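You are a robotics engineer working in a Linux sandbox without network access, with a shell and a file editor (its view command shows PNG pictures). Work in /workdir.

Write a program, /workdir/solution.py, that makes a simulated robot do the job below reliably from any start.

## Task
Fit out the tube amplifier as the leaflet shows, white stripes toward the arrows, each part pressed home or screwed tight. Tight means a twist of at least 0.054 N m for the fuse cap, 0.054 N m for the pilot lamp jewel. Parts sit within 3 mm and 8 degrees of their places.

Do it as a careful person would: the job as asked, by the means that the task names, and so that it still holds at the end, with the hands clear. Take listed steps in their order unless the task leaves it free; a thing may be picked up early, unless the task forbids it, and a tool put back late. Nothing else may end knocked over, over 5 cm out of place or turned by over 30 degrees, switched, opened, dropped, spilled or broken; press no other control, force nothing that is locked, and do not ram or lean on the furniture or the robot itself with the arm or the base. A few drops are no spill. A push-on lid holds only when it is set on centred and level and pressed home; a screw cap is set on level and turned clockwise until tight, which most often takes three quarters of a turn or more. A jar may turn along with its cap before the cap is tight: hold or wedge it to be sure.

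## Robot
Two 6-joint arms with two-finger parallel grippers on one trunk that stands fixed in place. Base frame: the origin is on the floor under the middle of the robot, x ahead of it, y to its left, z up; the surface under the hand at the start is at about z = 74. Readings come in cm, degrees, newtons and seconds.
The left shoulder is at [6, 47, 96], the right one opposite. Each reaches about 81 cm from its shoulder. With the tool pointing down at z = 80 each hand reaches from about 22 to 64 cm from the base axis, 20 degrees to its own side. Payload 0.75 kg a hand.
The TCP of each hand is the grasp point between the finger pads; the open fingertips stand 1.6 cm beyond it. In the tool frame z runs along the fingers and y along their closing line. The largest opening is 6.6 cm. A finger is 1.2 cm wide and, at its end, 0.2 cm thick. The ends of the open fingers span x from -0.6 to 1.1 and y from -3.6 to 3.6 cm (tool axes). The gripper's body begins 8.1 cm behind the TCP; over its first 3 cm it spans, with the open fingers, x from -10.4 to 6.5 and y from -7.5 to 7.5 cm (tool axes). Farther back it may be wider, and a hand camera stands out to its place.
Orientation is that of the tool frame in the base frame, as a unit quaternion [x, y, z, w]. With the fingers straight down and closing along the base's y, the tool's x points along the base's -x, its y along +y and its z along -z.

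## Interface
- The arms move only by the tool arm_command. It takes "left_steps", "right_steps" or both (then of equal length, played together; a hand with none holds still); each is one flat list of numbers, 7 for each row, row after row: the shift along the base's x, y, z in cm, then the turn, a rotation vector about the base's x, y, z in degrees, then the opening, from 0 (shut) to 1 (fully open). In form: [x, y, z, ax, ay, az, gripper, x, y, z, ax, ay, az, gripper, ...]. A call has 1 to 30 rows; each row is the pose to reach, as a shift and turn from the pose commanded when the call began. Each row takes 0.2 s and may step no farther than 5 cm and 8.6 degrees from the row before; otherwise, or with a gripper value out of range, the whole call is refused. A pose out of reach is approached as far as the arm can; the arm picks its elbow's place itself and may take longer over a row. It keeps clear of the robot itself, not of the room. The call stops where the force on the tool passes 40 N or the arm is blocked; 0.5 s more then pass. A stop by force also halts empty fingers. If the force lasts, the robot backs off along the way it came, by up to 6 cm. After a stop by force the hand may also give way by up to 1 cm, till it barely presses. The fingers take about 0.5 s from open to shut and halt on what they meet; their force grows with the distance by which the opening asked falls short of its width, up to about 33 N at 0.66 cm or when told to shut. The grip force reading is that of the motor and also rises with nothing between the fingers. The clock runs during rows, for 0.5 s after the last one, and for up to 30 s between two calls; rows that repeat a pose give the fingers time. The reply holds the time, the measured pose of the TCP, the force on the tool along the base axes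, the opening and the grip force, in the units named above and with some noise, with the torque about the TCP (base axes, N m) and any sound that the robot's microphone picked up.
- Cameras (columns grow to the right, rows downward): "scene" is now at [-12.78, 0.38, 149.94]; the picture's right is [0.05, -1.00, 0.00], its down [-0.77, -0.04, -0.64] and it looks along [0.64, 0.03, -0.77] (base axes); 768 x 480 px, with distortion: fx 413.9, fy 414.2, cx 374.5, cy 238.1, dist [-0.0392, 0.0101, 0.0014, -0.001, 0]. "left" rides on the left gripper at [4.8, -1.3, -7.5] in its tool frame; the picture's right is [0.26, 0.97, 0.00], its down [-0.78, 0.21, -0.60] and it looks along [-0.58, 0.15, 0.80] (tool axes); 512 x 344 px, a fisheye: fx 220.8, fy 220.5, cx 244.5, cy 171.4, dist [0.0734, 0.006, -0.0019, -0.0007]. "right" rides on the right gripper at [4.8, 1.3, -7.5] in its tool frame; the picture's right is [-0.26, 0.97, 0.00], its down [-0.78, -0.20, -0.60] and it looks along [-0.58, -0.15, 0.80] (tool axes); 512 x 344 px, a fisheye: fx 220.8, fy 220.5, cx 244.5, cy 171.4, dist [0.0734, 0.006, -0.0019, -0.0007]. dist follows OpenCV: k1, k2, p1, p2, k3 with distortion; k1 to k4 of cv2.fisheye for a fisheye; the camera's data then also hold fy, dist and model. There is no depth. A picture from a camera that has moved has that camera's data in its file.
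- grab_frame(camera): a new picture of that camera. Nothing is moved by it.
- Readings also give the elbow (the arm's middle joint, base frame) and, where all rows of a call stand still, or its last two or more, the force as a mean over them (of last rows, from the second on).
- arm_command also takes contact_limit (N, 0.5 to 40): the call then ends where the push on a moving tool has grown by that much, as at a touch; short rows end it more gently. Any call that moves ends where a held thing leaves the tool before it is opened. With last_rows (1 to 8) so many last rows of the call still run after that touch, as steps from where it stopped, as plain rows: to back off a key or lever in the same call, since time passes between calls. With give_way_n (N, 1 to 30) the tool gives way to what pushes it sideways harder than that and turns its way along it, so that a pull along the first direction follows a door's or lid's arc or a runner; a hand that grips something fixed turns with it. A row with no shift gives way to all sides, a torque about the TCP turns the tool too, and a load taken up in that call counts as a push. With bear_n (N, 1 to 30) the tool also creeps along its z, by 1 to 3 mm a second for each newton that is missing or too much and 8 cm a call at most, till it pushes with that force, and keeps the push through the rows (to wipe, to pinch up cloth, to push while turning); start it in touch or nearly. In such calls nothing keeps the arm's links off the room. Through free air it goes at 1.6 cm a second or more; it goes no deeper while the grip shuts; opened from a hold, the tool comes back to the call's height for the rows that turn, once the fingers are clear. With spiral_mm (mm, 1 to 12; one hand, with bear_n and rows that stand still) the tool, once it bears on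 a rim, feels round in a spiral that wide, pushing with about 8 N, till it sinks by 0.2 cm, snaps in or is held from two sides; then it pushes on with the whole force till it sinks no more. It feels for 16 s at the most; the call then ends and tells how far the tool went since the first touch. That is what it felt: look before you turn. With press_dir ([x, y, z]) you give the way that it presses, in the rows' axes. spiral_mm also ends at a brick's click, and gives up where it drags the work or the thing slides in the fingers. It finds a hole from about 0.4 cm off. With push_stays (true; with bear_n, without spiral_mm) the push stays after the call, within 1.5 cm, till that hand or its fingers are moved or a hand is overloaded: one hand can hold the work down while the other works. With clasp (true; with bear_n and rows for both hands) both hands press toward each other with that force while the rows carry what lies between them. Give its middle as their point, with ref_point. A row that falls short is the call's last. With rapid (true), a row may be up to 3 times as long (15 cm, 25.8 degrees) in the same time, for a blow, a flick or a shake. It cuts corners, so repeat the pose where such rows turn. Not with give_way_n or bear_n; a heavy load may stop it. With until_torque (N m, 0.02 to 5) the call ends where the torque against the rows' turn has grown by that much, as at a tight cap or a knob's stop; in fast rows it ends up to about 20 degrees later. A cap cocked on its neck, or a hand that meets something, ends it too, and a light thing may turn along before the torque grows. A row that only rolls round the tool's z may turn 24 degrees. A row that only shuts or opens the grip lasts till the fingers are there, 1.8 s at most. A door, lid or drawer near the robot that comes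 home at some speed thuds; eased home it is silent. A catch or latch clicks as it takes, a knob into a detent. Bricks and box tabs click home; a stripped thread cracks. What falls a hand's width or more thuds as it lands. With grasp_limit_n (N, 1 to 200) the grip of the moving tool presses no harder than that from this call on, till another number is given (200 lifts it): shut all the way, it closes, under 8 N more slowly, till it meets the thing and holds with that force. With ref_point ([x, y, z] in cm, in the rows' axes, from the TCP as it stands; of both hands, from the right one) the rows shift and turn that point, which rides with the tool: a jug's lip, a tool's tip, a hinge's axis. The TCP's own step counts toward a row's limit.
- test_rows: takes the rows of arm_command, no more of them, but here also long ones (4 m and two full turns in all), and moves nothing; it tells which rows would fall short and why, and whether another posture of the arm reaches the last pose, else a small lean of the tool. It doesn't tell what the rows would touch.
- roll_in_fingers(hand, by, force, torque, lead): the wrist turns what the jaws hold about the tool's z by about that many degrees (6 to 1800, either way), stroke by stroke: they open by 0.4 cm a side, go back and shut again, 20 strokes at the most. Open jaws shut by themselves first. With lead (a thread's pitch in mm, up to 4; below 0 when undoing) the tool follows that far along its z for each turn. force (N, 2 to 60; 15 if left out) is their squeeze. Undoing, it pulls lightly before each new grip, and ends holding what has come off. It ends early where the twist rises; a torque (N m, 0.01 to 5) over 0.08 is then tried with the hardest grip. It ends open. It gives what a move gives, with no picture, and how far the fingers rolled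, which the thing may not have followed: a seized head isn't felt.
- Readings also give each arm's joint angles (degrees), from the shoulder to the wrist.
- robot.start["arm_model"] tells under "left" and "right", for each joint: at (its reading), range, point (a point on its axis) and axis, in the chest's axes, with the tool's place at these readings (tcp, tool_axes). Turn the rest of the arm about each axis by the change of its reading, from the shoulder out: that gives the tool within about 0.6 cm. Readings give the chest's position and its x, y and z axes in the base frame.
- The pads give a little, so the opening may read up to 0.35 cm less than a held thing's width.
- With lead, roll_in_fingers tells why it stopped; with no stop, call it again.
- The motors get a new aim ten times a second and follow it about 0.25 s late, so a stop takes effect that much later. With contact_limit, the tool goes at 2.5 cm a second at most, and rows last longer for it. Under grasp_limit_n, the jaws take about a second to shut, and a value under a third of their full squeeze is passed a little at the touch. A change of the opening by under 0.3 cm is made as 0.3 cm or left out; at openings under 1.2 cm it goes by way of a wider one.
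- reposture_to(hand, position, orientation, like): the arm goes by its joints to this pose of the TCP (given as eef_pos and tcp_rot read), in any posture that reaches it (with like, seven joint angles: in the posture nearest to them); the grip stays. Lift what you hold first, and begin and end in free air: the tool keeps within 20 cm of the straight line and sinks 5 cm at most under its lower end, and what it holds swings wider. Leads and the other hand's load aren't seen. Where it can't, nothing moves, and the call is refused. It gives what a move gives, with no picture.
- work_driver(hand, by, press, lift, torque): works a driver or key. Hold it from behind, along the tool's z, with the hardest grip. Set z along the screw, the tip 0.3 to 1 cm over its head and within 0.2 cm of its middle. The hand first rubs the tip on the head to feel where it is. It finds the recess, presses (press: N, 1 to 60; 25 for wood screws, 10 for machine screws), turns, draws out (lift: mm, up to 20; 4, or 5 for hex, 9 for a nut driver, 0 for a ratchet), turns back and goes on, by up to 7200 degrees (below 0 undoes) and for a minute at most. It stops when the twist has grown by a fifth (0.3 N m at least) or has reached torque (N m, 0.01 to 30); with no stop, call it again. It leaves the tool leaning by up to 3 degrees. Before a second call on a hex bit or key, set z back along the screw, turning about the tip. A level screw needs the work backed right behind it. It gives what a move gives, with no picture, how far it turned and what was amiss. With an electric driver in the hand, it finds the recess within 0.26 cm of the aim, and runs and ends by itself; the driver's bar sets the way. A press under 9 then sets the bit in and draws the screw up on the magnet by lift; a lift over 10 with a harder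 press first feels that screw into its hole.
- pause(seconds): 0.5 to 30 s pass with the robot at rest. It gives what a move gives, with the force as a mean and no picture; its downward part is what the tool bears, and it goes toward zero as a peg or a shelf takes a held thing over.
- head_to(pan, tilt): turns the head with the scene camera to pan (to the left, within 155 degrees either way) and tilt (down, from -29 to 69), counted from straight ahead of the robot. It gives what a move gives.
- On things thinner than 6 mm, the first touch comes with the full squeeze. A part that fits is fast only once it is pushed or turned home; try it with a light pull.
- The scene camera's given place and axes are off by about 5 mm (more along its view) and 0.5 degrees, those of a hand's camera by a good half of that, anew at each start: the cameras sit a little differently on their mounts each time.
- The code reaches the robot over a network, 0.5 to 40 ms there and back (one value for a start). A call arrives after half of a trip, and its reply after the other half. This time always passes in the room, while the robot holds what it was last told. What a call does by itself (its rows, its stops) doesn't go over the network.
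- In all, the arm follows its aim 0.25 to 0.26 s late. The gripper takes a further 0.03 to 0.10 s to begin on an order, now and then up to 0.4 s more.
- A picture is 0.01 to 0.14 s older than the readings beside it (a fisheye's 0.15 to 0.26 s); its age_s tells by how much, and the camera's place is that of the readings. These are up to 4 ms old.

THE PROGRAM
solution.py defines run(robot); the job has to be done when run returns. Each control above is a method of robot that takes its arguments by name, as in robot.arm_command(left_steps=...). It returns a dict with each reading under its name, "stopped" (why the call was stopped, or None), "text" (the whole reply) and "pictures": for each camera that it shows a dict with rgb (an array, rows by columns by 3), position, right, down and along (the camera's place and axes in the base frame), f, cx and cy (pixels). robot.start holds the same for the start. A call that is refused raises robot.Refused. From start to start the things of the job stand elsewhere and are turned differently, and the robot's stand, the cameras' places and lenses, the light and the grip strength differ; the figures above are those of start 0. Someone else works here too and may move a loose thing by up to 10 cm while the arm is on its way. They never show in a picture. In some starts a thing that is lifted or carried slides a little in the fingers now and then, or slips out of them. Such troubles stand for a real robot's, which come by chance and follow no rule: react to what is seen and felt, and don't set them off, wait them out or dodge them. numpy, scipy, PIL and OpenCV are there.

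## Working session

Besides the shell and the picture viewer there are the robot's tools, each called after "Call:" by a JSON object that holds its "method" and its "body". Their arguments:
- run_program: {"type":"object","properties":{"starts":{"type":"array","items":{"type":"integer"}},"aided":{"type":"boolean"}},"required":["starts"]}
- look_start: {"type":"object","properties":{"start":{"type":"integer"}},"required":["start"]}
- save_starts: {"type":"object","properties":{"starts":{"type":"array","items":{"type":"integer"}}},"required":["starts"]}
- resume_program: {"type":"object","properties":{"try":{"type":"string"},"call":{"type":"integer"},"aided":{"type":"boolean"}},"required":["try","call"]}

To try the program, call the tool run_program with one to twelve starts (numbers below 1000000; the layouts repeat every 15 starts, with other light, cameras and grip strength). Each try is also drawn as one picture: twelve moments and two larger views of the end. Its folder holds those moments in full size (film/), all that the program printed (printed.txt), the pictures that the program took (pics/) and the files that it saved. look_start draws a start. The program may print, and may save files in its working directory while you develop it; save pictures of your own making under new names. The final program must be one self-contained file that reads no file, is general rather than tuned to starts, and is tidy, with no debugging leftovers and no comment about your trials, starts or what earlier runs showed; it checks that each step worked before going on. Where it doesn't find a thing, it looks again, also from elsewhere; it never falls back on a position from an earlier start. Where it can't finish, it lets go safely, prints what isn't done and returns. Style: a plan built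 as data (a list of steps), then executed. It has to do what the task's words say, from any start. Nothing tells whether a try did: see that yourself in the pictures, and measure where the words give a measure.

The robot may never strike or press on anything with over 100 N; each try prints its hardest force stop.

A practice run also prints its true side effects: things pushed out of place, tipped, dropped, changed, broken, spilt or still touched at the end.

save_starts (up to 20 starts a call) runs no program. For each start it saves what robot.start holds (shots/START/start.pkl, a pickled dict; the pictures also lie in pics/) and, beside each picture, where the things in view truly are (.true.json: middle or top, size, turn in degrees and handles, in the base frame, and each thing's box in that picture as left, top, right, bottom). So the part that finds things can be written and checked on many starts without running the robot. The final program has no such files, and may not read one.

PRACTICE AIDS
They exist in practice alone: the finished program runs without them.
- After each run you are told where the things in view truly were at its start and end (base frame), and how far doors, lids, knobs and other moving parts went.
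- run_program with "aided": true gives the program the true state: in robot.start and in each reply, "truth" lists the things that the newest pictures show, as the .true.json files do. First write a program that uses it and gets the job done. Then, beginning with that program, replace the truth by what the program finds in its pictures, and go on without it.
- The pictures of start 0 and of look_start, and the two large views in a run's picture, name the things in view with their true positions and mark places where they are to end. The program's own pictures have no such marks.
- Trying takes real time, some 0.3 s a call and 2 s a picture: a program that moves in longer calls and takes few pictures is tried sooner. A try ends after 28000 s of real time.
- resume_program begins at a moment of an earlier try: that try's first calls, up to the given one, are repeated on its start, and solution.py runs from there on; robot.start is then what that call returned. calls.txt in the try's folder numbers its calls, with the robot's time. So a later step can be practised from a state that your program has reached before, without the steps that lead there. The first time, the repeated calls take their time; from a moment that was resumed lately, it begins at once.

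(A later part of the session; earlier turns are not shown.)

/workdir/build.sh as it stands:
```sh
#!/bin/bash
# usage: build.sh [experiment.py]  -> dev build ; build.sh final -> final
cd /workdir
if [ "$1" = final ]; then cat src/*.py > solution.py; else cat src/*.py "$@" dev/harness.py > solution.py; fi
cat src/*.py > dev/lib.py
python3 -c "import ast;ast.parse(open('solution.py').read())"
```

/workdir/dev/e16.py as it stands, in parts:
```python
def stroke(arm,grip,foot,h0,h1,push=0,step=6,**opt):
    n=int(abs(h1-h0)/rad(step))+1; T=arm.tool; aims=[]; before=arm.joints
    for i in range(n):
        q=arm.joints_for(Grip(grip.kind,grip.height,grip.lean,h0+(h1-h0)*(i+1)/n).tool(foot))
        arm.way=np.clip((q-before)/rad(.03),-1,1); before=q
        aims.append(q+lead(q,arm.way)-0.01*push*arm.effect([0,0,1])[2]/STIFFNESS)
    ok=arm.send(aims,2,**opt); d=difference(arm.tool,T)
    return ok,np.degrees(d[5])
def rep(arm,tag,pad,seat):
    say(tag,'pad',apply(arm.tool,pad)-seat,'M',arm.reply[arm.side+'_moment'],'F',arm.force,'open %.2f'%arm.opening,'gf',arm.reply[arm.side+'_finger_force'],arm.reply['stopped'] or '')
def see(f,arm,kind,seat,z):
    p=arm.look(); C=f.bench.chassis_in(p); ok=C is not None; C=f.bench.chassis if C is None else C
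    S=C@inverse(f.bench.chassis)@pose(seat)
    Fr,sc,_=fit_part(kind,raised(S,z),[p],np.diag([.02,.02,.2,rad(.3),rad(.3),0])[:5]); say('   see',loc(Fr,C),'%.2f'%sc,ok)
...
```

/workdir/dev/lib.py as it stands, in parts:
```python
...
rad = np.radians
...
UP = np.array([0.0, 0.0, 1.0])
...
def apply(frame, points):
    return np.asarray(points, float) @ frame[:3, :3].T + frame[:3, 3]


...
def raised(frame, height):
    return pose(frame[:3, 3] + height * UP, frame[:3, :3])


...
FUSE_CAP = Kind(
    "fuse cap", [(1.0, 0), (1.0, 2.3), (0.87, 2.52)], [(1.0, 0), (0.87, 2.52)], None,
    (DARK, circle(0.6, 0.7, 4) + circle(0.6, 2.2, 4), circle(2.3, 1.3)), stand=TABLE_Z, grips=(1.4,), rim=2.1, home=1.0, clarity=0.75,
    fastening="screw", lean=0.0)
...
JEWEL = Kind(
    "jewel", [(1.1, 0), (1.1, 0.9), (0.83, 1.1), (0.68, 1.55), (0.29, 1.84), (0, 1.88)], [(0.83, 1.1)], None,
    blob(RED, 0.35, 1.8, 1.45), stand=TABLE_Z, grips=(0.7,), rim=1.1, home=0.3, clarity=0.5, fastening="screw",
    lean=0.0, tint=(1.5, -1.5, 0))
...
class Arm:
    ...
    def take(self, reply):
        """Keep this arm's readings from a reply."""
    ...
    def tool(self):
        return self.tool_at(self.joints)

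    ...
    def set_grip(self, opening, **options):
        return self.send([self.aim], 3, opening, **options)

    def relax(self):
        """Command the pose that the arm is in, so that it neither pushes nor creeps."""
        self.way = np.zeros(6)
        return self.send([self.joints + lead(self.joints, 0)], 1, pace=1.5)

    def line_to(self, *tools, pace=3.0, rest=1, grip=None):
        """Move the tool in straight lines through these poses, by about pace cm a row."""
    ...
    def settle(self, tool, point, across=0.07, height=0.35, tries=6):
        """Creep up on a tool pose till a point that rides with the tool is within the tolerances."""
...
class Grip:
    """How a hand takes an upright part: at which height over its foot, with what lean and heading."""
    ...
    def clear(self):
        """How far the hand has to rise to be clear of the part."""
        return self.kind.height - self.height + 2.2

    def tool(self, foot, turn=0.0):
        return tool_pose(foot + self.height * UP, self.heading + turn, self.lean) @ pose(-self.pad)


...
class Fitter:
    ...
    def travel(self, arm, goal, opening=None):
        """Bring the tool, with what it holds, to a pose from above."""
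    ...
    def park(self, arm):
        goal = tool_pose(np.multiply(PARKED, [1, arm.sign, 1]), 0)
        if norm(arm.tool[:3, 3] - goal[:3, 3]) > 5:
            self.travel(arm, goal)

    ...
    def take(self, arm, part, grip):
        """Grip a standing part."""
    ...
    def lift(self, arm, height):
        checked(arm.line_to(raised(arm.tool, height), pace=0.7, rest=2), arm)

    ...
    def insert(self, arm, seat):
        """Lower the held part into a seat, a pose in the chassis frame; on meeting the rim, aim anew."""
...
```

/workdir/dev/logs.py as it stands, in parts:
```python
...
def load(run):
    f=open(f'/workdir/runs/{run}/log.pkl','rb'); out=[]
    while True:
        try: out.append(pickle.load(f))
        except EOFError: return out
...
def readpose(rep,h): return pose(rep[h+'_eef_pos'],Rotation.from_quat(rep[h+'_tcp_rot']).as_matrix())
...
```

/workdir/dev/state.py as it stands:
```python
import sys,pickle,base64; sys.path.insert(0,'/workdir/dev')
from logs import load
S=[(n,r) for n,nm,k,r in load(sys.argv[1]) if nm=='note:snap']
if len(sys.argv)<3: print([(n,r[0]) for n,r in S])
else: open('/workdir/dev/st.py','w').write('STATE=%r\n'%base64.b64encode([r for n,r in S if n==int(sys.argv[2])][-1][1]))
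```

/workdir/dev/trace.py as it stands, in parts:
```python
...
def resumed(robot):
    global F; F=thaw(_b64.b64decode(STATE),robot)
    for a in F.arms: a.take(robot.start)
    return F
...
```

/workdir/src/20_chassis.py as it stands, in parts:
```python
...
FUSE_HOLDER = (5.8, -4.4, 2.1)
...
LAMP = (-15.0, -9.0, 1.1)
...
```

Call:
{"method": "resume_program", "body": {"try": "023_start53", "call": 237, "aided": true}}

```text
start 53: the program ran to its end; ended at 884 s after 268 calls; force stops 0; side effects: none; picture: runs/024_start53/film.png
truly, at the start (base frame, cm): amplifier chassis middle [48.9, 0.3, 80.1], turned -88.0 degrees; power tube middle [70.0, 39.1, 80.2], turned -77.0 degrees; power tube middle [69.1, 32.8, 80.2], turned -132.0 degrees; power tube middle [68.3, 26.5, 80.2], turned -97.0 degrees; power tube middle [64.0, 39.9, 80.2], turned -42.0 degrees; rectifier tube middle [62.0, -31.6, 81.0], turned -88.0 degrees; plug-in capacitor middle [58.9, -25.6, 79.2], turned -33.0 degrees; plug-in capacitor middle [64.7, -37.2, 79.2], turned -113.0 degrees; preamp tube middle [63.2, 33.6, 78.3], turned -117.0 degrees; tube shield middle [43.3, 22.1, 77.1], turned -66.0 degrees; control knob middle [38.0, -23.3, 75.0], turned -96.0 degrees; preamp tube middle [62.4, 27.2, 78.3], turned -57.0 degrees; tube shield middle [40.4, 27.5, 77.1], turned -88.0 degrees; control knob middle [43.6, -22.8, 75.0], turned -122.0 degrees; preamp tube middle [56.8, 28.0, 78.3], turned -87.0 degrees; tube shield middle [31.9, 30.4, 77.1], turned -95.0 degrees
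truly, at the end (base frame, cm): amplifier chassis middle [48.9, 0.3, 80.1], turned -88.0 degrees; power tube middle [70.0, 39.1, 80.2], turned -77.0 degrees; power tube middle [69.1, 32.8, 80.2], turned -132.0 degrees; power tube middle [68.3, 26.5, 80.2], turned -97.0 degrees; power tube middle [64.0, 39.9, 80.2], turned -42.0 degrees; rectifier tube middle [62.0, -31.6, 81.0], turned -89.0 degrees; plug-in capacitor middle [59.0, -25.5, 79.2], turned -34.0 degrees; plug-in capacitor middle [64.7, -37.2, 79.2], turned -114.0 degrees; tube shield middle [43.3, 22.1, 77.1], turned -66.0 degrees; control knob middle [38.0, -23.3, 75.0], turned -96.0 degrees; tube shield middle [40.4, 27.5, 77.1], turned -88.0 degrees; control knob middle [43.6, -22.8, 75.0], turned -122.0 degrees; preamp tube middle [56.8, 28.0, 78.3], turned -87.0 degrees; tube shield middle [31.9, 30.4, 77.1], turned -95.0 degrees; control knob middle [38.3, -35.2, 75.0], turned -53.0 degrees; fuse cap middle [44.5, -5.7, 82.1], turned 69.0 degrees
 3.8 -0.2] open 2.10 gf 10.8 
[197] roll 5 2 -53.9 pad [-0.02  0.08  1.1 ] M [-0.17, -0.23, 0.05] F [-0.1 -0.2 -0.7] open 2.13 gf 11.1 
[201]    see [-15.    -9.01   0.45] yaw 87.1 tilt [-0.  -0.1] 0.56 False
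[205] roll 6 0 -52.9 pad [0.18 0.09 1.11] M [-0.33, -0.36, 0.17] F [-6.1  7.4  0. ] open 2.03 gf 9.4 
[206] roll 6 1 -54.1 pad [ 0.05 -0.06  1.11] M [0.0, 0.08, 0.25] F [ 4.2 -5.6 -1. ] open 2.10 gf 11.1 
[207] roll 6 2 -54.0 pad [-0.05  0.27  1.1 ] M [0.36, 0.35, 0.26] F [ 6.6 -6.2  5.3] open 2.13 gf 9.6 
[211]    see [-15.03  -9.02   0.42] yaw 87.1 tilt [-0.1 -0.1] 0.62 False
   [215] stopped in row 5 (left hand): the held thing left the tool; the commanded pose is now the measured one
[215] roll 7 0 -24.3 pad [0.08 0.11 1.09] M [0.23, 0.26, 0.0] F [ 4.2 -3.7  0.8] open 2.13 gf 9.5 stopped in row 5 (left hand): the held thing left the tool; the commanded pose is now the measured one
[216] roll 7 1 -82.7 pad [-0.03 -0.02  1.45] M [-0.28, -0.31, 0.13] F [-7.2  8.2 -7.1] open 2.13 gf 9.2 
[217] roll 7 2 -54.0 pad [-0.03  0.17  1.73] M [-0.27, -0.27, 0.07] F [-8.1 10.6 -5.9] open 2.13 gf 9.4 
   [218] stopped in row 2 (left hand): the held thing left the tool; the commanded pose is now the measured one
[221]    see [-15.    -9.02   0.37] yaw 87.1 tilt [-0.  -0.1] 0.50 False
[228] roll 8 0 -53.5 pad [0.06 0.01 1.62] M [0.41, 0.32, 0.14] F [-0.6 -0.5  3.7] open 2.10 gf 8.9 
[229] roll 8 1 -53.7 pad [ 0.27 -0.16  1.44] M [-0.27, -0.06, 0.14] F [ 2.8 -4.2 -4.6] open 2.13 gf 10.2 
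[230] roll 8 2 -54.9 pad [ 0.02 -0.37  1.41] M [-0.03, -0.06, 0.08] F [ 4.7 -6.6 -4.1] open 2.13 gf 10.7 
[234]    see [-15.02  -9.02   0.43] yaw 87.1 tilt [-0.1 -0.1] 0.58 False
[240] roll 9 0 -53.3 pad [-0.   -0.01  1.23] M [0.29, 0.28, 0.18] F [ 3.9 -3.8 -0.9] open 2.10 gf 7.3 
[241] roll 9 1 -54.0 pad [ 0.25 -0.17  1.2 ] M [0.31, 0.22, 0.14] F [ 11.8 -12.   -1.5] open 2.13 gf 8.6 
[242] roll 9 2 -54.1 pad [-0.02 -0.27  1.22] M [0.21, 0.3, 0.14] F [  9.3 -11.1  -3.7] open 2.13 gf 9.5 
[246]    see [-15.    -9.02   0.35] yaw 87.1 tilt [ 0.  -0.1] 0.41 False
[253] roll 10 0 -53.3 pad [0.02 0.   1.2 ] M [0.27, 0.24, 0.18] F [ 3.2 -3.1  0. ] open 2.10 gf 8.4 
[254] roll 10 1 -53.8 pad [ 0.25 -0.17  1.2 ] M [0.29, 0.2, 0.14] F [ 9.4 -9.3 -0.7] open 2.13 gf 8.9 
[255] roll 10 2 -54.2 pad [ 0.01 -0.25  1.21] M [0.28, 0.34, 0.2] F [ 10.8 -12.7  -2.1] open 2.13 gf 9.6 
[259]    see [-15.02  -9.02   0.43] yaw 87.1 tilt [-0.1 -0.1] 0.59 False
[268]  END 
[]
real time 533, cpu 6, calls 268
```

```bash
cd /workdir && sed -n '1,/roll 5 2/p' runs/024_start53/printed.txt | grep -v "locate" | cut -c1-140 | sed 's/yaw 87.1//; s/F \[.*\] open/open/'; python3 - <<'E'
import sys; sys.path.insert(0,'dev')
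from logs import *
L=load('024_start53')
seen=set()
for n,nm,k,r in L:
    if not nm.startswith('note'):
        for t in r.get('truth',[]) or []:
            if ('cap' in t['name'] and 'fuse' in t['name']) or 'jewel' in t['name']:
                s=str(t)
                if s not in seen: seen.add(s); print(n,s)
E
```

```text
[5] stroke 0 -59.4 pad [-0.41  0.39  2.72] M [0.16, -0.19, 0.23] open 1.89 gf 8.3 
[8]    see [ 5.8  -4.41  1.16]  tilt [0.1 0. ] 0.56 True
[12] stroke 1 -60.4 pad [-0.19  0.18  2.94] M [-0.25, 0.07, 0.02] open 1.99 gf 9.8 
[15]    see [ 5.79 -4.41  1.17]  tilt [0. 0.] 0.49 True
[19] stroke 2 -60.2 pad [-0.06  0.09  2.91] M [-0.21, -0.05, 0.04] open 1.99 gf 9.5 
[22]    see [ 5.8  -4.41  1.16]  tilt [ 0.1 -0. ] 0.41 True
[26] stroke 3 -59.9 pad [-0.06  0.09  2.94] M [0.14, -0.2, 0.31] open 1.99 gf 9.7 
[29]    see [ 5.8  -4.41  1.17]  tilt [0. 0.] 0.44 True
[33] stroke 4 -59.9 pad [-0.07  0.1   2.93] M [0.1, -0.22, 0.25] open 1.99 gf 9.1 
[36]    see [ 5.81 -4.42  1.16]  tilt [ 0.2 -0.1] 0.48 True
[39] stroke 5 -59.7 pad [-0.03  0.06  2.93] M [-0.14, -0.08, 0.18] open 1.99 gf 9.3 
[42]    see [ 5.8  -4.41  1.16]  tilt [ 0.1 -0. ] 0.46 True
[46] stroke 6 -60.1 pad [0.04 0.   2.95] M [0.11, -0.17, 0.24] open 1.99 gf 8.8 
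[49]    see [ 5.79 -4.41  1.18]  tilt [0.1 0. ] 0.40 True
[53] stroke 7 -59.8 pad [-0.04  0.06  2.96] M [0.27, -0.09, 0.33] open 1.99 gf 9.1 
[56]    see [ 5.8  -4.41  1.17]  tilt [ 0. -0.] 0.45 True
[60] stroke 8 -59.6 pad [-0.04  0.08  2.94] M [0.28, -0.05, 0.29] open 1.99 gf 9.8 
[63]    see [ 5.8  -4.42  1.16]  tilt [ 0.1 -0. ] 0.47 True
[69] stroke 9 -60.2 pad [ 0.12 -0.06  2.99] M [0.15, -0.19, 0.24] open 1.96 gf 9.6 
[72]    see [ 5.8  -4.41  1.17]  tilt [0. 0.] 0.49 True
[77] stroke 10 -60.2 pad [ 0.13 -0.1   2.98] M [-0.14, 0.16, 0.07] open 1.96 gf 9.7 
[80]    see [ 5.79 -4.4   1.18]  tilt [-0.  0.] 0.35 True
[85] stroke 11 -60.5 pad [ 0.31 -0.21  2.97] M [0.1, -0.21, 0.21] open 1.96 gf 9.1 
[88]    see [ 5.79 -4.41  1.16]  tilt [-0.  0.] 0.40 True
[93] stroke 12 -59.8 pad [-0.01  0.04  2.91] M [0.23, -0.25, 0.28] open 1.99 gf 9.6 
[96]    see [ 5.8  -4.41  1.16]  tilt [ 0.1 -0. ] 0.48 True
[99] stroke 13 -59.7 pad [ 0.12 -0.04  2.99] M [-0.11, -0.07, 0.16] open 1.96 gf 9.5 
[102]    see [ 5.8  -4.41  1.17]  tilt [ 0.1 -0. ] 0.49 True
[106] stroke 14 -59.9 pad [-0.03  0.06  2.9 ] M [-0.08, -0.03, 0.14] open 1.99 gf 9.9 
[109]    see [ 5.8  -4.41  1.17]  tilt [ 0.1 -0. ] 0.43 True
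[114] stroke 15 -60.0 pad [0.02 0.02 2.97] M [0.18, -0.11, 0.31] open 1.99 gf 9.8 
[117]    see [ 5.8  -4.41  1.17]  tilt [-0. -0.] 0.43 True
[119] ===== jewel (-15.0, -9.0) 
[121] choose left [31.01 42.55 74.  ] cost 2.1 h 0.7 lean 0 head -90 turn 168 
[127]  lower h 0.06 off [-0.08  0.05] rot [-0.   0.1  0. ] F [ 3.4 -1.9  6.2]
[128]  took opening 2.03 of 2.20 pad off [-0.11  0.06  0.05]
[131]  view None fits 0.44 0.45 moved [ 0.03 -0.01 -0.02] marks 5 [-0.02 -0.03  0.04] at [-15.08  -8.96   3.83] yaw -104.9 tilt [-0.2 -0. ] 
[133]  view None fits 0.59 0.61 moved [ 0.   -0.01  0.01] marks None [0. 0. 0.] at [-15.01  -9.05   2.25] yaw -104.7 tilt [0.2 0. ] 
[139]  lower h 0.36 off [ 0.01 -0.03] rot [ 0.7  0.  -0.1] F [-6.6  6.4 13.5]
[139] start pad [-0.   -0.08  1.4 ] M [0.13, 0.2, 0.05] open 2.03 gf 33.1 
[140]    see [-14.99  -9.     0.6 ]  tilt [ 0.1 -0. ] 0.41 False
[141] roll 0 0 -54.3 pad [-0.06 -0.04  1.41] M [0.48, 0.32, 0.08] open 2.03 gf 32.6 
[142] roll 0 1 -53.8 pad [-0.07  0.02  1.4 ] M [0.16, -0.02, 0.0] open 2.03 gf 32.9 
[143] roll 0 2 -54.0 pad [-0.01  0.06  1.38] M [0.07, -0.05, 0.02] open 2.03 gf 33.4 
[147]    see [-15.02  -9.02   0.6 ]  tilt [-0.1 -0.1] 0.62 False
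[151] roll 1 0 -53.8 pad [-0.06 -0.02  1.35] M [-0.1, 0.06, 0.04] open 2.13 gf 9.3 
[152] roll 1 1 -54.0 pad [-0.07  0.02  1.32] M [0.35, 0.27, 0.05] open 2.13 gf 9.1 
[153] roll 1 2 -54.1 pad [-0.04  0.03  1.32] M [0.21, 0.08, 0.06] open 2.13 gf 9.7 
[157]    see [-15.03  -9.02   0.57]  tilt [-0.1 -0.1] 0.61 False
[161] roll 2 0 -53.7 pad [0.02 0.02 1.2 ] M [-0.24, -0.17, 0.06] open 2.10 gf 8.2 
[162] roll 2 1 -54.3 pad [-0.   -0.01  1.2 ] M [-0.42, -0.43, -0.02] open 2.10 gf 8.0 
[163] roll 2 2 -54.1 pad [-0.01 -0.06  1.19] M [0.18, 0.1, 0.05] open 2.10 gf 8.0 
[167]    see [-15.02  -9.02   0.52]  tilt [-0.1 -0.1] 0.56 False
[172] roll 3 0 -54.1 pad [-0.02  0.    1.17] M [-0.26, -0.36, -0.02] open 2.06 gf 8.8 
[173] roll 3 1 -54.1 pad [-0.03 -0.01  1.16] M [-0.36, -0.41, -0.01] open 2.06 gf 9.1 
[174] roll 3 2 -53.7 pad [-0.04 -0.    1.12] M [-0.05, -0.05, 0.08] open 2.06 gf 8.9 
[178]    see [-15.02  -9.02   0.45]  tilt [-0.1 -0.1] 0.54 False
[185] roll 4 0 -54.1 pad [-0.02 -0.    1.24] M [-0.33, -0.31, 0.02] open 2.13 gf 8.0 
[186] roll 4 1 -53.4 pad [-0.06  0.    1.23] M [0.29, 0.26, 0.19] open 2.13 gf 10.7 
[187] roll 4 2 -53.9 pad [-0.04  0.04  1.22] M [-0.12, -0.1, 0.09] open 2.13 gf 10.4 
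[191]    see [-15.02  -9.02   0.44]  tilt [-0.1 -0.1] 0.54 False
[195] roll 5 0 -53.4 pad [0.18 0.09 1.12] M [-0.31, -0.32, 0.15] open 2.03 gf 7.8 
[196] roll 5 1 -54.4 pad [ 0.09 -0.08  1.12] M [-0.36, -0.42, 0.13] open 2.10 gf 10.8 
[197] roll 5 2 -53.9 pad [-0.02  0.08  1.1 ] M [-0.17, -0.23, 0.05] open 2.13 gf 11.1 
```

```bash
cd /workdir && cat > dev/t20.py <<'E'
import sys; sys.path.insert(0,'dev')
from logs import *
import re
for run in sys.argv[1:]:
    L={n:r for n,nm,k,r in load(run) if not nm.startswith('note')}; out={}
    for line in open(f'/workdir/runs/{run}/printed.txt'):
        m=re.match(r'\[(\d+)\] (stroke|roll) (\d+)',line)
        if m:
            r=L[int(m[1])]; s='right' if m[2]=='stroke' else 'left'; z=readpose(r,s)[:3,2]
            out.setdefault(m[2],[]).append('%.0f'%(-100*z@r[s+'_moment']))
    for k in out: print(run,k,' '.join(out[k]))
E
python3 dev/t20.py 023_start49 023_start53 024_start53; python3 dev/state.py 024_start53; python3 - <<'E'
import sys; sys.path.insert(0,'/workdir/dev')
from logs import *
print([r for n,nm,k,r in load('024_start53') if n==206][0]['text'][:1500])
E
```

```text
023_start49 stroke 1 8 4 5 2 7 9 2 5 4 1 2 0 7 -2 8
023_start49 roll 9 8 1 -0 -7 -4 -2 -5 -2 3 7 7 6 2 -2 1 6 2 10 32 11 -3 1 -1 -5 1 4 -2 -7 -6 -7 -4 -4 -5 -4 4 2 -5 -3 -10 -5 -1 3 6 -0
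023_start53 stroke -4 -3 5 2 6 4 -0 10 9 4 0 5 6 4 14 7
023_start53 roll 1 7 7 7 12 7 1 1 0 13 18 6 9 15 6 5 15 9 9 14 4 0 15 9 9 11 10 32 28 35 49 38 35 33 37 45 4 -6 -2 -4 1 15 13 8 5
024_start53 stroke 8 13 10 15 11 18 11 16 13 9 17 7 7 16 14 16
024_start53 roll 4 -1 1 5 2 4 8 1 4 0 2 8 5 17 10 17 16 6 20 25 23 -2 14 9 10 17 8 15 11 12 15 11 18
[(118, 'cap end'), (119, ('fit', 'jewel', (-15.0, -9.0, 1.1))), (139, ('fasten', 'left')), (265, 'jewel end')]
clock: 763.7
left_eef_pos: [39.07, 13.88, 81.55]
left_tcp_rot: [0.303, 0.952, 0.011, 0.039]
left_wrist_force: [4.2, -5.6, -1.0]
left_mean force: [3.21, -3.84, -0.28]
left_moment: [0.0, 0.08, 0.25]
left_opening: 2.1
left_finger_force: 11.1
left_joint angles: [46.4, 31.8, 0.0, 92.6, -4.2, 52.4, 13.5]
left_elbow: [20.39, 31.9, 118.39]
right_eef_pos: [21.81, -51.04, 105.04]
right_tcp_rot: [0.005, 1.0, 0.004, -0.002]
right_wrist_force: [0.4, -0.1, -0.1]
right_mean force: [-0.16, -0.16, -0.09]
right_moment: [-0.02, -0.04, 0.01]
right_opening: 2.76
right_finger_force: 0.1
right_joint angles: [-14.9, -37.5, 0.0, 124.5, 0.4, 93.4, -14.3]
right_elbow: [-7.1, -43.49, 123.39]
left joints allow a turn about the tool's z of: [180.0, -160.0]
chest position: [0.01, -0.02, 96.01]
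chest axes: [[1.0, 0.0, 0.0], [0.0, 1.0, 0.0001], [0.0, -0.0001, 1.0]]
head pan, tilt: [0.1, 48.1]
```

```bash
cd /workdir && python3 dev/state.py 024_start53 265 && sed -n '1,/^def screw/p' dev/e16.py | head -n -1 > dev/e17.py && cat >> dev/e17.py <<'E'
def twist(arm,n=8):
    v=[]
    for i in range(n): arm.take(arm.robot.pause(seconds=.5)); v.append(-arm.read_pose[:3,2]@arm.reply[arm.side+'_moment'])
    return '%.3f sd %.3f'%(np.mean(v),np.std(v))
def series(f,arm,kind,g,seat,z,h0,h1):
    for force,ut in ((10,0),(15,0),(15,.04),(20,0),(20,.08),(26,0),(200,.12),(200,0),(200,0),(10,0)):
        arm.settle(Grip(kind,g.height,g.lean,h0).tool(seat+z*UP),g.pad,across=.1,height=.15,tries=4); arm.set_grip(0,grasp_limit_n=force)
        ok,d=stroke(arm,g,seat+z*UP,h0,h1,push=2,**({'until_torque':ut} if ut else {})); rep(arm,'%s %d %.2f: %.1f twist %s'%(kind.name,force,ut,d,twist(arm)),g.pad,seat)
        arm.relax(); arm.set_grip(2.9); see(f,arm,kind,seat,z); stroke(arm,g,seat+z*UP,h0+rad(d),h0)
    f.lift(arm,6)
def run(robot):
    f=resumed(robot); arm=f.arms[0]; f.loads.clear(); arm.set_grip(2.9)
    series(f,arm,JEWEL,Grip(JEWEL,.8,0,0),apply(f.bench.chassis,[*LAMP[:2],0]),.43,rad(78),rad(10)); f.park(arm)
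    arm=f.arms[1]; seat=apply(f.bench.chassis,[*FUSE_HOLDER[:2],0]); g=Grip(FUSE_CAP,1.8,rad(30),rad(20)); z=1.17
    f.travel(arm,raised(g.tool(seat+z*UP),3),2.8); arm.line_to(raised(g.tool(seat+z*UP),.5),pace=.7)
    series(f,arm,FUSE_CAP,g,seat,z,rad(20),rad(-30))
E
./build.sh dev/trace.py dev/st.py dev/e17.py
```

```text
(no output)
```

Call:
{"method": "resume_program", "body": {"try": "024_start53", "call": 265, "aided": true}}

```text
start 53: the program ran to its end; ended at 629 s after 121 calls; force stops 10, the hardest at 40 N; side effects: none; picture: runs/025_start53/film.png
truly, at the start (base frame, cm): amplifier chassis middle [48.9, 0.3, 80.1], turned -88.0 degrees; power tube middle [70.0, 39.1, 80.2], turned -77.0 degrees; power tube middle [69.1, 32.8, 80.2], turned -132.0 degrees; power tube middle [68.3, 26.5, 80.2], turned -97.0 degrees; power tube middle [64.0, 39.9, 80.2], turned -42.0 degrees; rectifier tube middle [62.0, -31.6, 81.0], turned -88.0 degrees; plug-in capacitor middle [58.9, -25.6, 79.2], turned -33.0 degrees; plug-in capacitor middle [64.7, -37.2, 79.2], turned -113.0 degrees; preamp tube middle [63.2, 33.6, 78.3], turned -117.0 degrees; tube shield middle [43.3, 22.1, 77.1], turned -66.0 degrees; control knob middle [38.0, -23.3, 75.0], turned -96.0 degrees; preamp tube middle [62.4, 27.2, 78.3], turned -57.0 degrees; tube shield middle [40.4, 27.5, 77.1], turned -88.0 degrees; control knob middle [43.6, -22.8, 75.0], turned -122.0 degrees; preamp tube middle [56.8, 28.0, 78.3], turned -87.0 degrees; tube shield middle [31.9, 30.4, 77.1], turned -95.0 degrees
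truly, at the end (base frame, cm): amplifier chassis middle [48.9, 0.3, 80.1], turned -88.0 degrees; power tube middle [70.0, 39.1, 80.2], turned -77.0 degrees; power tube middle [69.1, 32.8, 80.2], turned -132.0 degrees; power tube middle [68.3, 26.5, 80.2], turned -97.0 degrees; power tube middle [64.0, 39.9, 80.2], turned -42.0 degrees; rectifier tube middle [62.0, -31.6, 81.0], turned -89.0 degrees; plug-in capacitor middle [59.0, -25.5, 79.2], turned -34.0 degrees; plug-in capacitor middle [64.7, -37.2, 79.2], turned -114.0 degrees; tube shield middle [43.3, 22.1, 77.1], turned -66.0 degrees; control knob middle [38.0, -23.3, 75.0], turned -96.0 degrees; preamp tube middle [62.4, 27.2, 78.3], turned -57.0 degrees; tube shield middle [40.4, 27.5, 77.1], turned -88.0 degrees; control knob middle [43.6, -22.8, 75.0], turned -122.0 degrees; preamp tube middle [56.8, 28.0, 78.3], turned -87.0 degrees; tube shield middle [31.9, 30.4, 77.1], turned -95.0 degrees; control knob middle [38.3, -35.2, 75.0], turned -53.0 degrees
h, approached as far as the arm can: row 19 (row 19: joint 6 at its end (1 is at the shoulder); short by 1.1 cm and 3.0 degrees) | stops so far: 10, the hardest at 40 N
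   [104] left hand out of reach, approached as far as the arm can: row 2 (row 2: joint 6 at its end (1 is at the shoulder); short by 0.4 cm and 6.0 degrees) | stops so far: 10, the hardest at 40 N
   [105] left hand out of reach, approached as far as the arm can: row 1 (row 1: joint 6 at its end (1 is at the shoulder); short by 0.2 cm and 4.0 degrees) | stops so far: 10, the hardest at 40 N
   [107] left hand out of reach, approached as far as the arm can: row 16 (row 16: joint 6 at its end (1 is at the shoulder); short by 0.8 cm and 2.0 degrees) | stops so far: 10, the hardest at 40 N
   [108] left hand out of reach, approached as far as the arm can: row 10 (row 10: joint 5 at its end (1 is at the shoulder); short by 1.3 cm and 1.0 degrees) | stops so far: 10, the hardest at 40 N
   [110] left hand out of reach, approached as far as the arm can: row 14 (row 14: joint 2 at its end (1 is at the shoulder); short by 0.9 cm and 3.0 degrees) | stops so far: 11, the hardest at 40 N | stopped in row 15 (left hand): the force on the tool passed its limit at 40 N (the readings are from after t
   [111] stops so far: 12, the hardest at 40 N | stopped (left hand): the force on the tool passed its limit at 40 N (the readings are from after the stop); the commanded pose is now the measured one
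[118] jewel 20 0.08: 86.5 twist -0.005 sd 0.026 pad [32.39 -4.3  31.73] M [0.16, 0.25, -0.04] F [ 8.3 -6.9  0.4] open 0.00 gf 0.2 
[121]    see [-15.    -9.     0.43] yaw 87.1 tilt [0. 0.] 0.00 False
Traceback (most recent call last):
  File "solution.py", line 1771, in run
    try: _run(r)
         ~~~~^^^
  File "solution.py", line 1741, in run
    series(f,arm,JEWEL,Grip(JEWEL,.8,0,0),apply(f.bench.chassis,[*LAMP[:2],0]),.43,rad(78),rad(10)); f.park(arm)
    ~~~~~~^^^^^^^^^^^^^^^^^^^^^^^^^^^^^^^^^^^^^^^^^^^^^^^^^^^^^^^^^^^^^^^^^^^^^^^^^^^^^^^^^^^^^^^^^
  File "solution.py", line 1737, in series
    arm.relax(); arm.set_grip(2.9); see(f,arm,kind,seat,z); stroke(arm,g,seat+z*UP,h0+rad(d),h0)
                                                            ~~~~~~^^^^^^^^^^^^^^^^^^^^^^^^^^^^^^
  File "solution.py", line 1719, in stroke
    arm.way=np.clip((q-before)/rad(.03),-1,1); before=q
                     ~^~~~~~~
TypeError: unsupported operand type(s) for -: 'NoneType' and 'float'
real time 117, cpu 8, calls 121
```

```bash
cd /workdir; wc -l src/*.py dev/*.py; cat build.sh; head -c 3000 runs/025_start53/printed.txt; ls runs
```

```text
   160 src/10_base.py
   150 src/20_chassis.py
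   330 src/25_parts.py
   273 src/30_arm.py
    76 src/40_room.py
   131 src/50_bench.py
   144 src/60_planning.py
   337 src/70_fitter.py
    37 src/80_plan.py
    67 dev/aid.py
    87 dev/ba.py
    14 dev/band.py
    38 dev/cal.py
    19 dev/cal2.py
    17 dev/cal3.py
    58 dev/cam.py
    27 dev/ds.py
    14 dev/e1.py
    19 dev/e10.py
    28 dev/e11.py
    16 dev/e12.py
    21 dev/e13.py
    27 dev/e14.py
    45 dev/e15.py
    41 dev/e16.py
    30 dev/e17.py
    25 dev/e2.py
    22 dev/e3.py
    22 dev/e4.py
    17 dev/e5.py
    46 dev/e6.py
    25 dev/e7.py
    15 dev/e8.py
    12 dev/e9.py
    29 dev/harness.py
    24 dev/kin.py
  1638 dev/lib.py
    70 dev/logs.py
    11 dev/mont.py
    27 dev/mosaic.py
    15 dev/sh.py
    86 dev/shape.py
     1 dev/st.py
     5 dev/state.py
    15 dev/sv.py
    18 dev/t1.py
    31 dev/t10.py
    22 dev/t11.py
    12 dev/t12.py
    31 dev/t13.py
    21 dev/t14.py
    41 dev/t15.py
     6 dev/t16.py
    23 dev/t17.py
    22 dev/t18.py
    13 dev/t19.py
    23 dev/t2.py
    11 dev/t20.py
    22 dev/t3.py
     9 dev/t4.py
    22 dev/t5.py
     8 dev/t6.py
    17 dev/t7.py
    44 dev/t8.py
    13 dev/t9.py
    75 dev/trace.py
    30 dev/xlib.py
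    31 dev/xlib2.py
  4856 total
#!/bin/bash
# usage: build.sh [experiment.py]  -> dev build ; build.sh final -> final
cd /workdir
if [ "$1" = final ]; then cat src/*.py > solution.py; else cat src/*.py "$@" dev/harness.py > solution.py; fi
cat src/*.py > dev/lib.py
python3 -c "import ast;ast.parse(open('solution.py').read())"
   [2] left hand out of reach, approached as far as the arm can: row 7 (row 7: joint 5 at its end (1 is at the shoulder); short by 1.4 cm and 3.0 degrees)
   [3] left hand out of reach, approached as far as the arm can: row 2 (row 2: joint 5 at its end (1 is at the shoulder); short by 1.3 cm and 8.0 degrees)
   [4] left hand out of reach, approached as far as the arm can: row 13 (row 13: joint 5 at its end (1 is at the shoulder); short by 0.5 cm and 3.0 degrees)
   [5] left hand out of reach, approached as far as the arm can: row 2 (row 2: joint 5 at its end (1 is at the shoulder); short by 0.9 cm and 3.0 degrees)
   [6] left hand out of reach, approached as far as the arm can: row 10 (row 10: the arm can't take that pose from this posture; short by 0.8 cm and 7.0 degrees)
   [8] left hand out of reach, approached as far as the arm can: row 21 (row 21: joint 5 at its end (1 is at the shoulder); short by 2.4 cm and 6.0 degrees)
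   [9] left hand out of reach, approached as far as the arm can: row 1 (row 1: joint 5 at its end (1 is at the shoulder); short by 2.6 cm and 6.0 degrees)
[17] jewel 10 0.00: -32.6 twist 0.034 sd 0.017 pad [-25.33  43.91  55.9 ] M [-0.03, 0.02, 0.05] F [ 1.1  0.8 -2.9] open 0.00 gf 6.0 
   [18] left hand out of reach, approached as far as the arm can: row 24 (row 24: the arm is stretched; short by 1.3 cm and 2.0 degrees)
   [19] left hand out of reach, approached as far as the arm can: row 1 (row 1: the arm is stretched; short by 1.2 cm and 2.0 degrees)
[23]    see [-15.    -9.     0.43] yaw 87.1 tilt [0. 0.] 0.00 False
   [24] left hand out of reach, approached as far as the arm can: row 3 (row 3: the arm can't take that pose from this posture; short by 1.3 cm and 7.0 degrees)
   [25] left hand out of reach, approached as far as the arm can: row 1 (row 1: the arm can't take that pose from this posture; short by 3.0 cm and 4.0 degrees)
   [26] left hand out of reach, approached as far as the arm can: row 1 (row 1: the arm can't take that pose from this posture; short by 3.6 cm and 3.0 degrees)
   [27] left hand out of reach, approached as far as the arm can: row 12 (row 12: the arm is stretched; short by 3.1 cm and 3.0 degrees)
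   [28] left hand out of reach, approached as far as the arm can: row 1 (row 1: the arm is stretched; short by 0.7 cm and 2.0 degrees)
   [29] left hand out of reach, approached as far as the arm can: row 2 (row 2: the arm is stretched; short by 0.8 cm and 1.0 degrees)
   [30] left hand out of reach, approached as far as the arm can: row 1 (row 1: joint 6 at its end (1 is at the shoulder); short by 0.4 cm and 1.0 degrees)
   [31] left hand out of reach, approached as far as the arm can: row 1 (row 1: joint 6 at its end (1 is at the shoulder); short by 2.9 cm and 6.0 degrees) | stops so far: 1 | stopped in row 2 (left hand): the arm was blocked; the commanded pose is now the measured one
   [32] stops so far: 2 | stopped in row 11 (left hand): the arm was blocked; the commanded pose is now the measure002_start1
003_start0
004_start7
005_start0
006_start0
006_start15
006_start30
007_start19
007_start4
007_start6
007_start7
008_start4
009_start4
010_start4
011_start4
012_start4
013_start4
014_start4
015_start4
016_start19
016_start4
016_start7
017_start4
018_start4
019_start45
019_start46
019_start47
019_start48
019_start50
019_start51
019_start52
019_start53
020_start49
020_start54
020_start55
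020_start56
020_start57
020_start58
020_start59
021_start49
022_start45
022_start49
022_start54
022_start55
023_start49
023_start53
024_start53
025_start53
```

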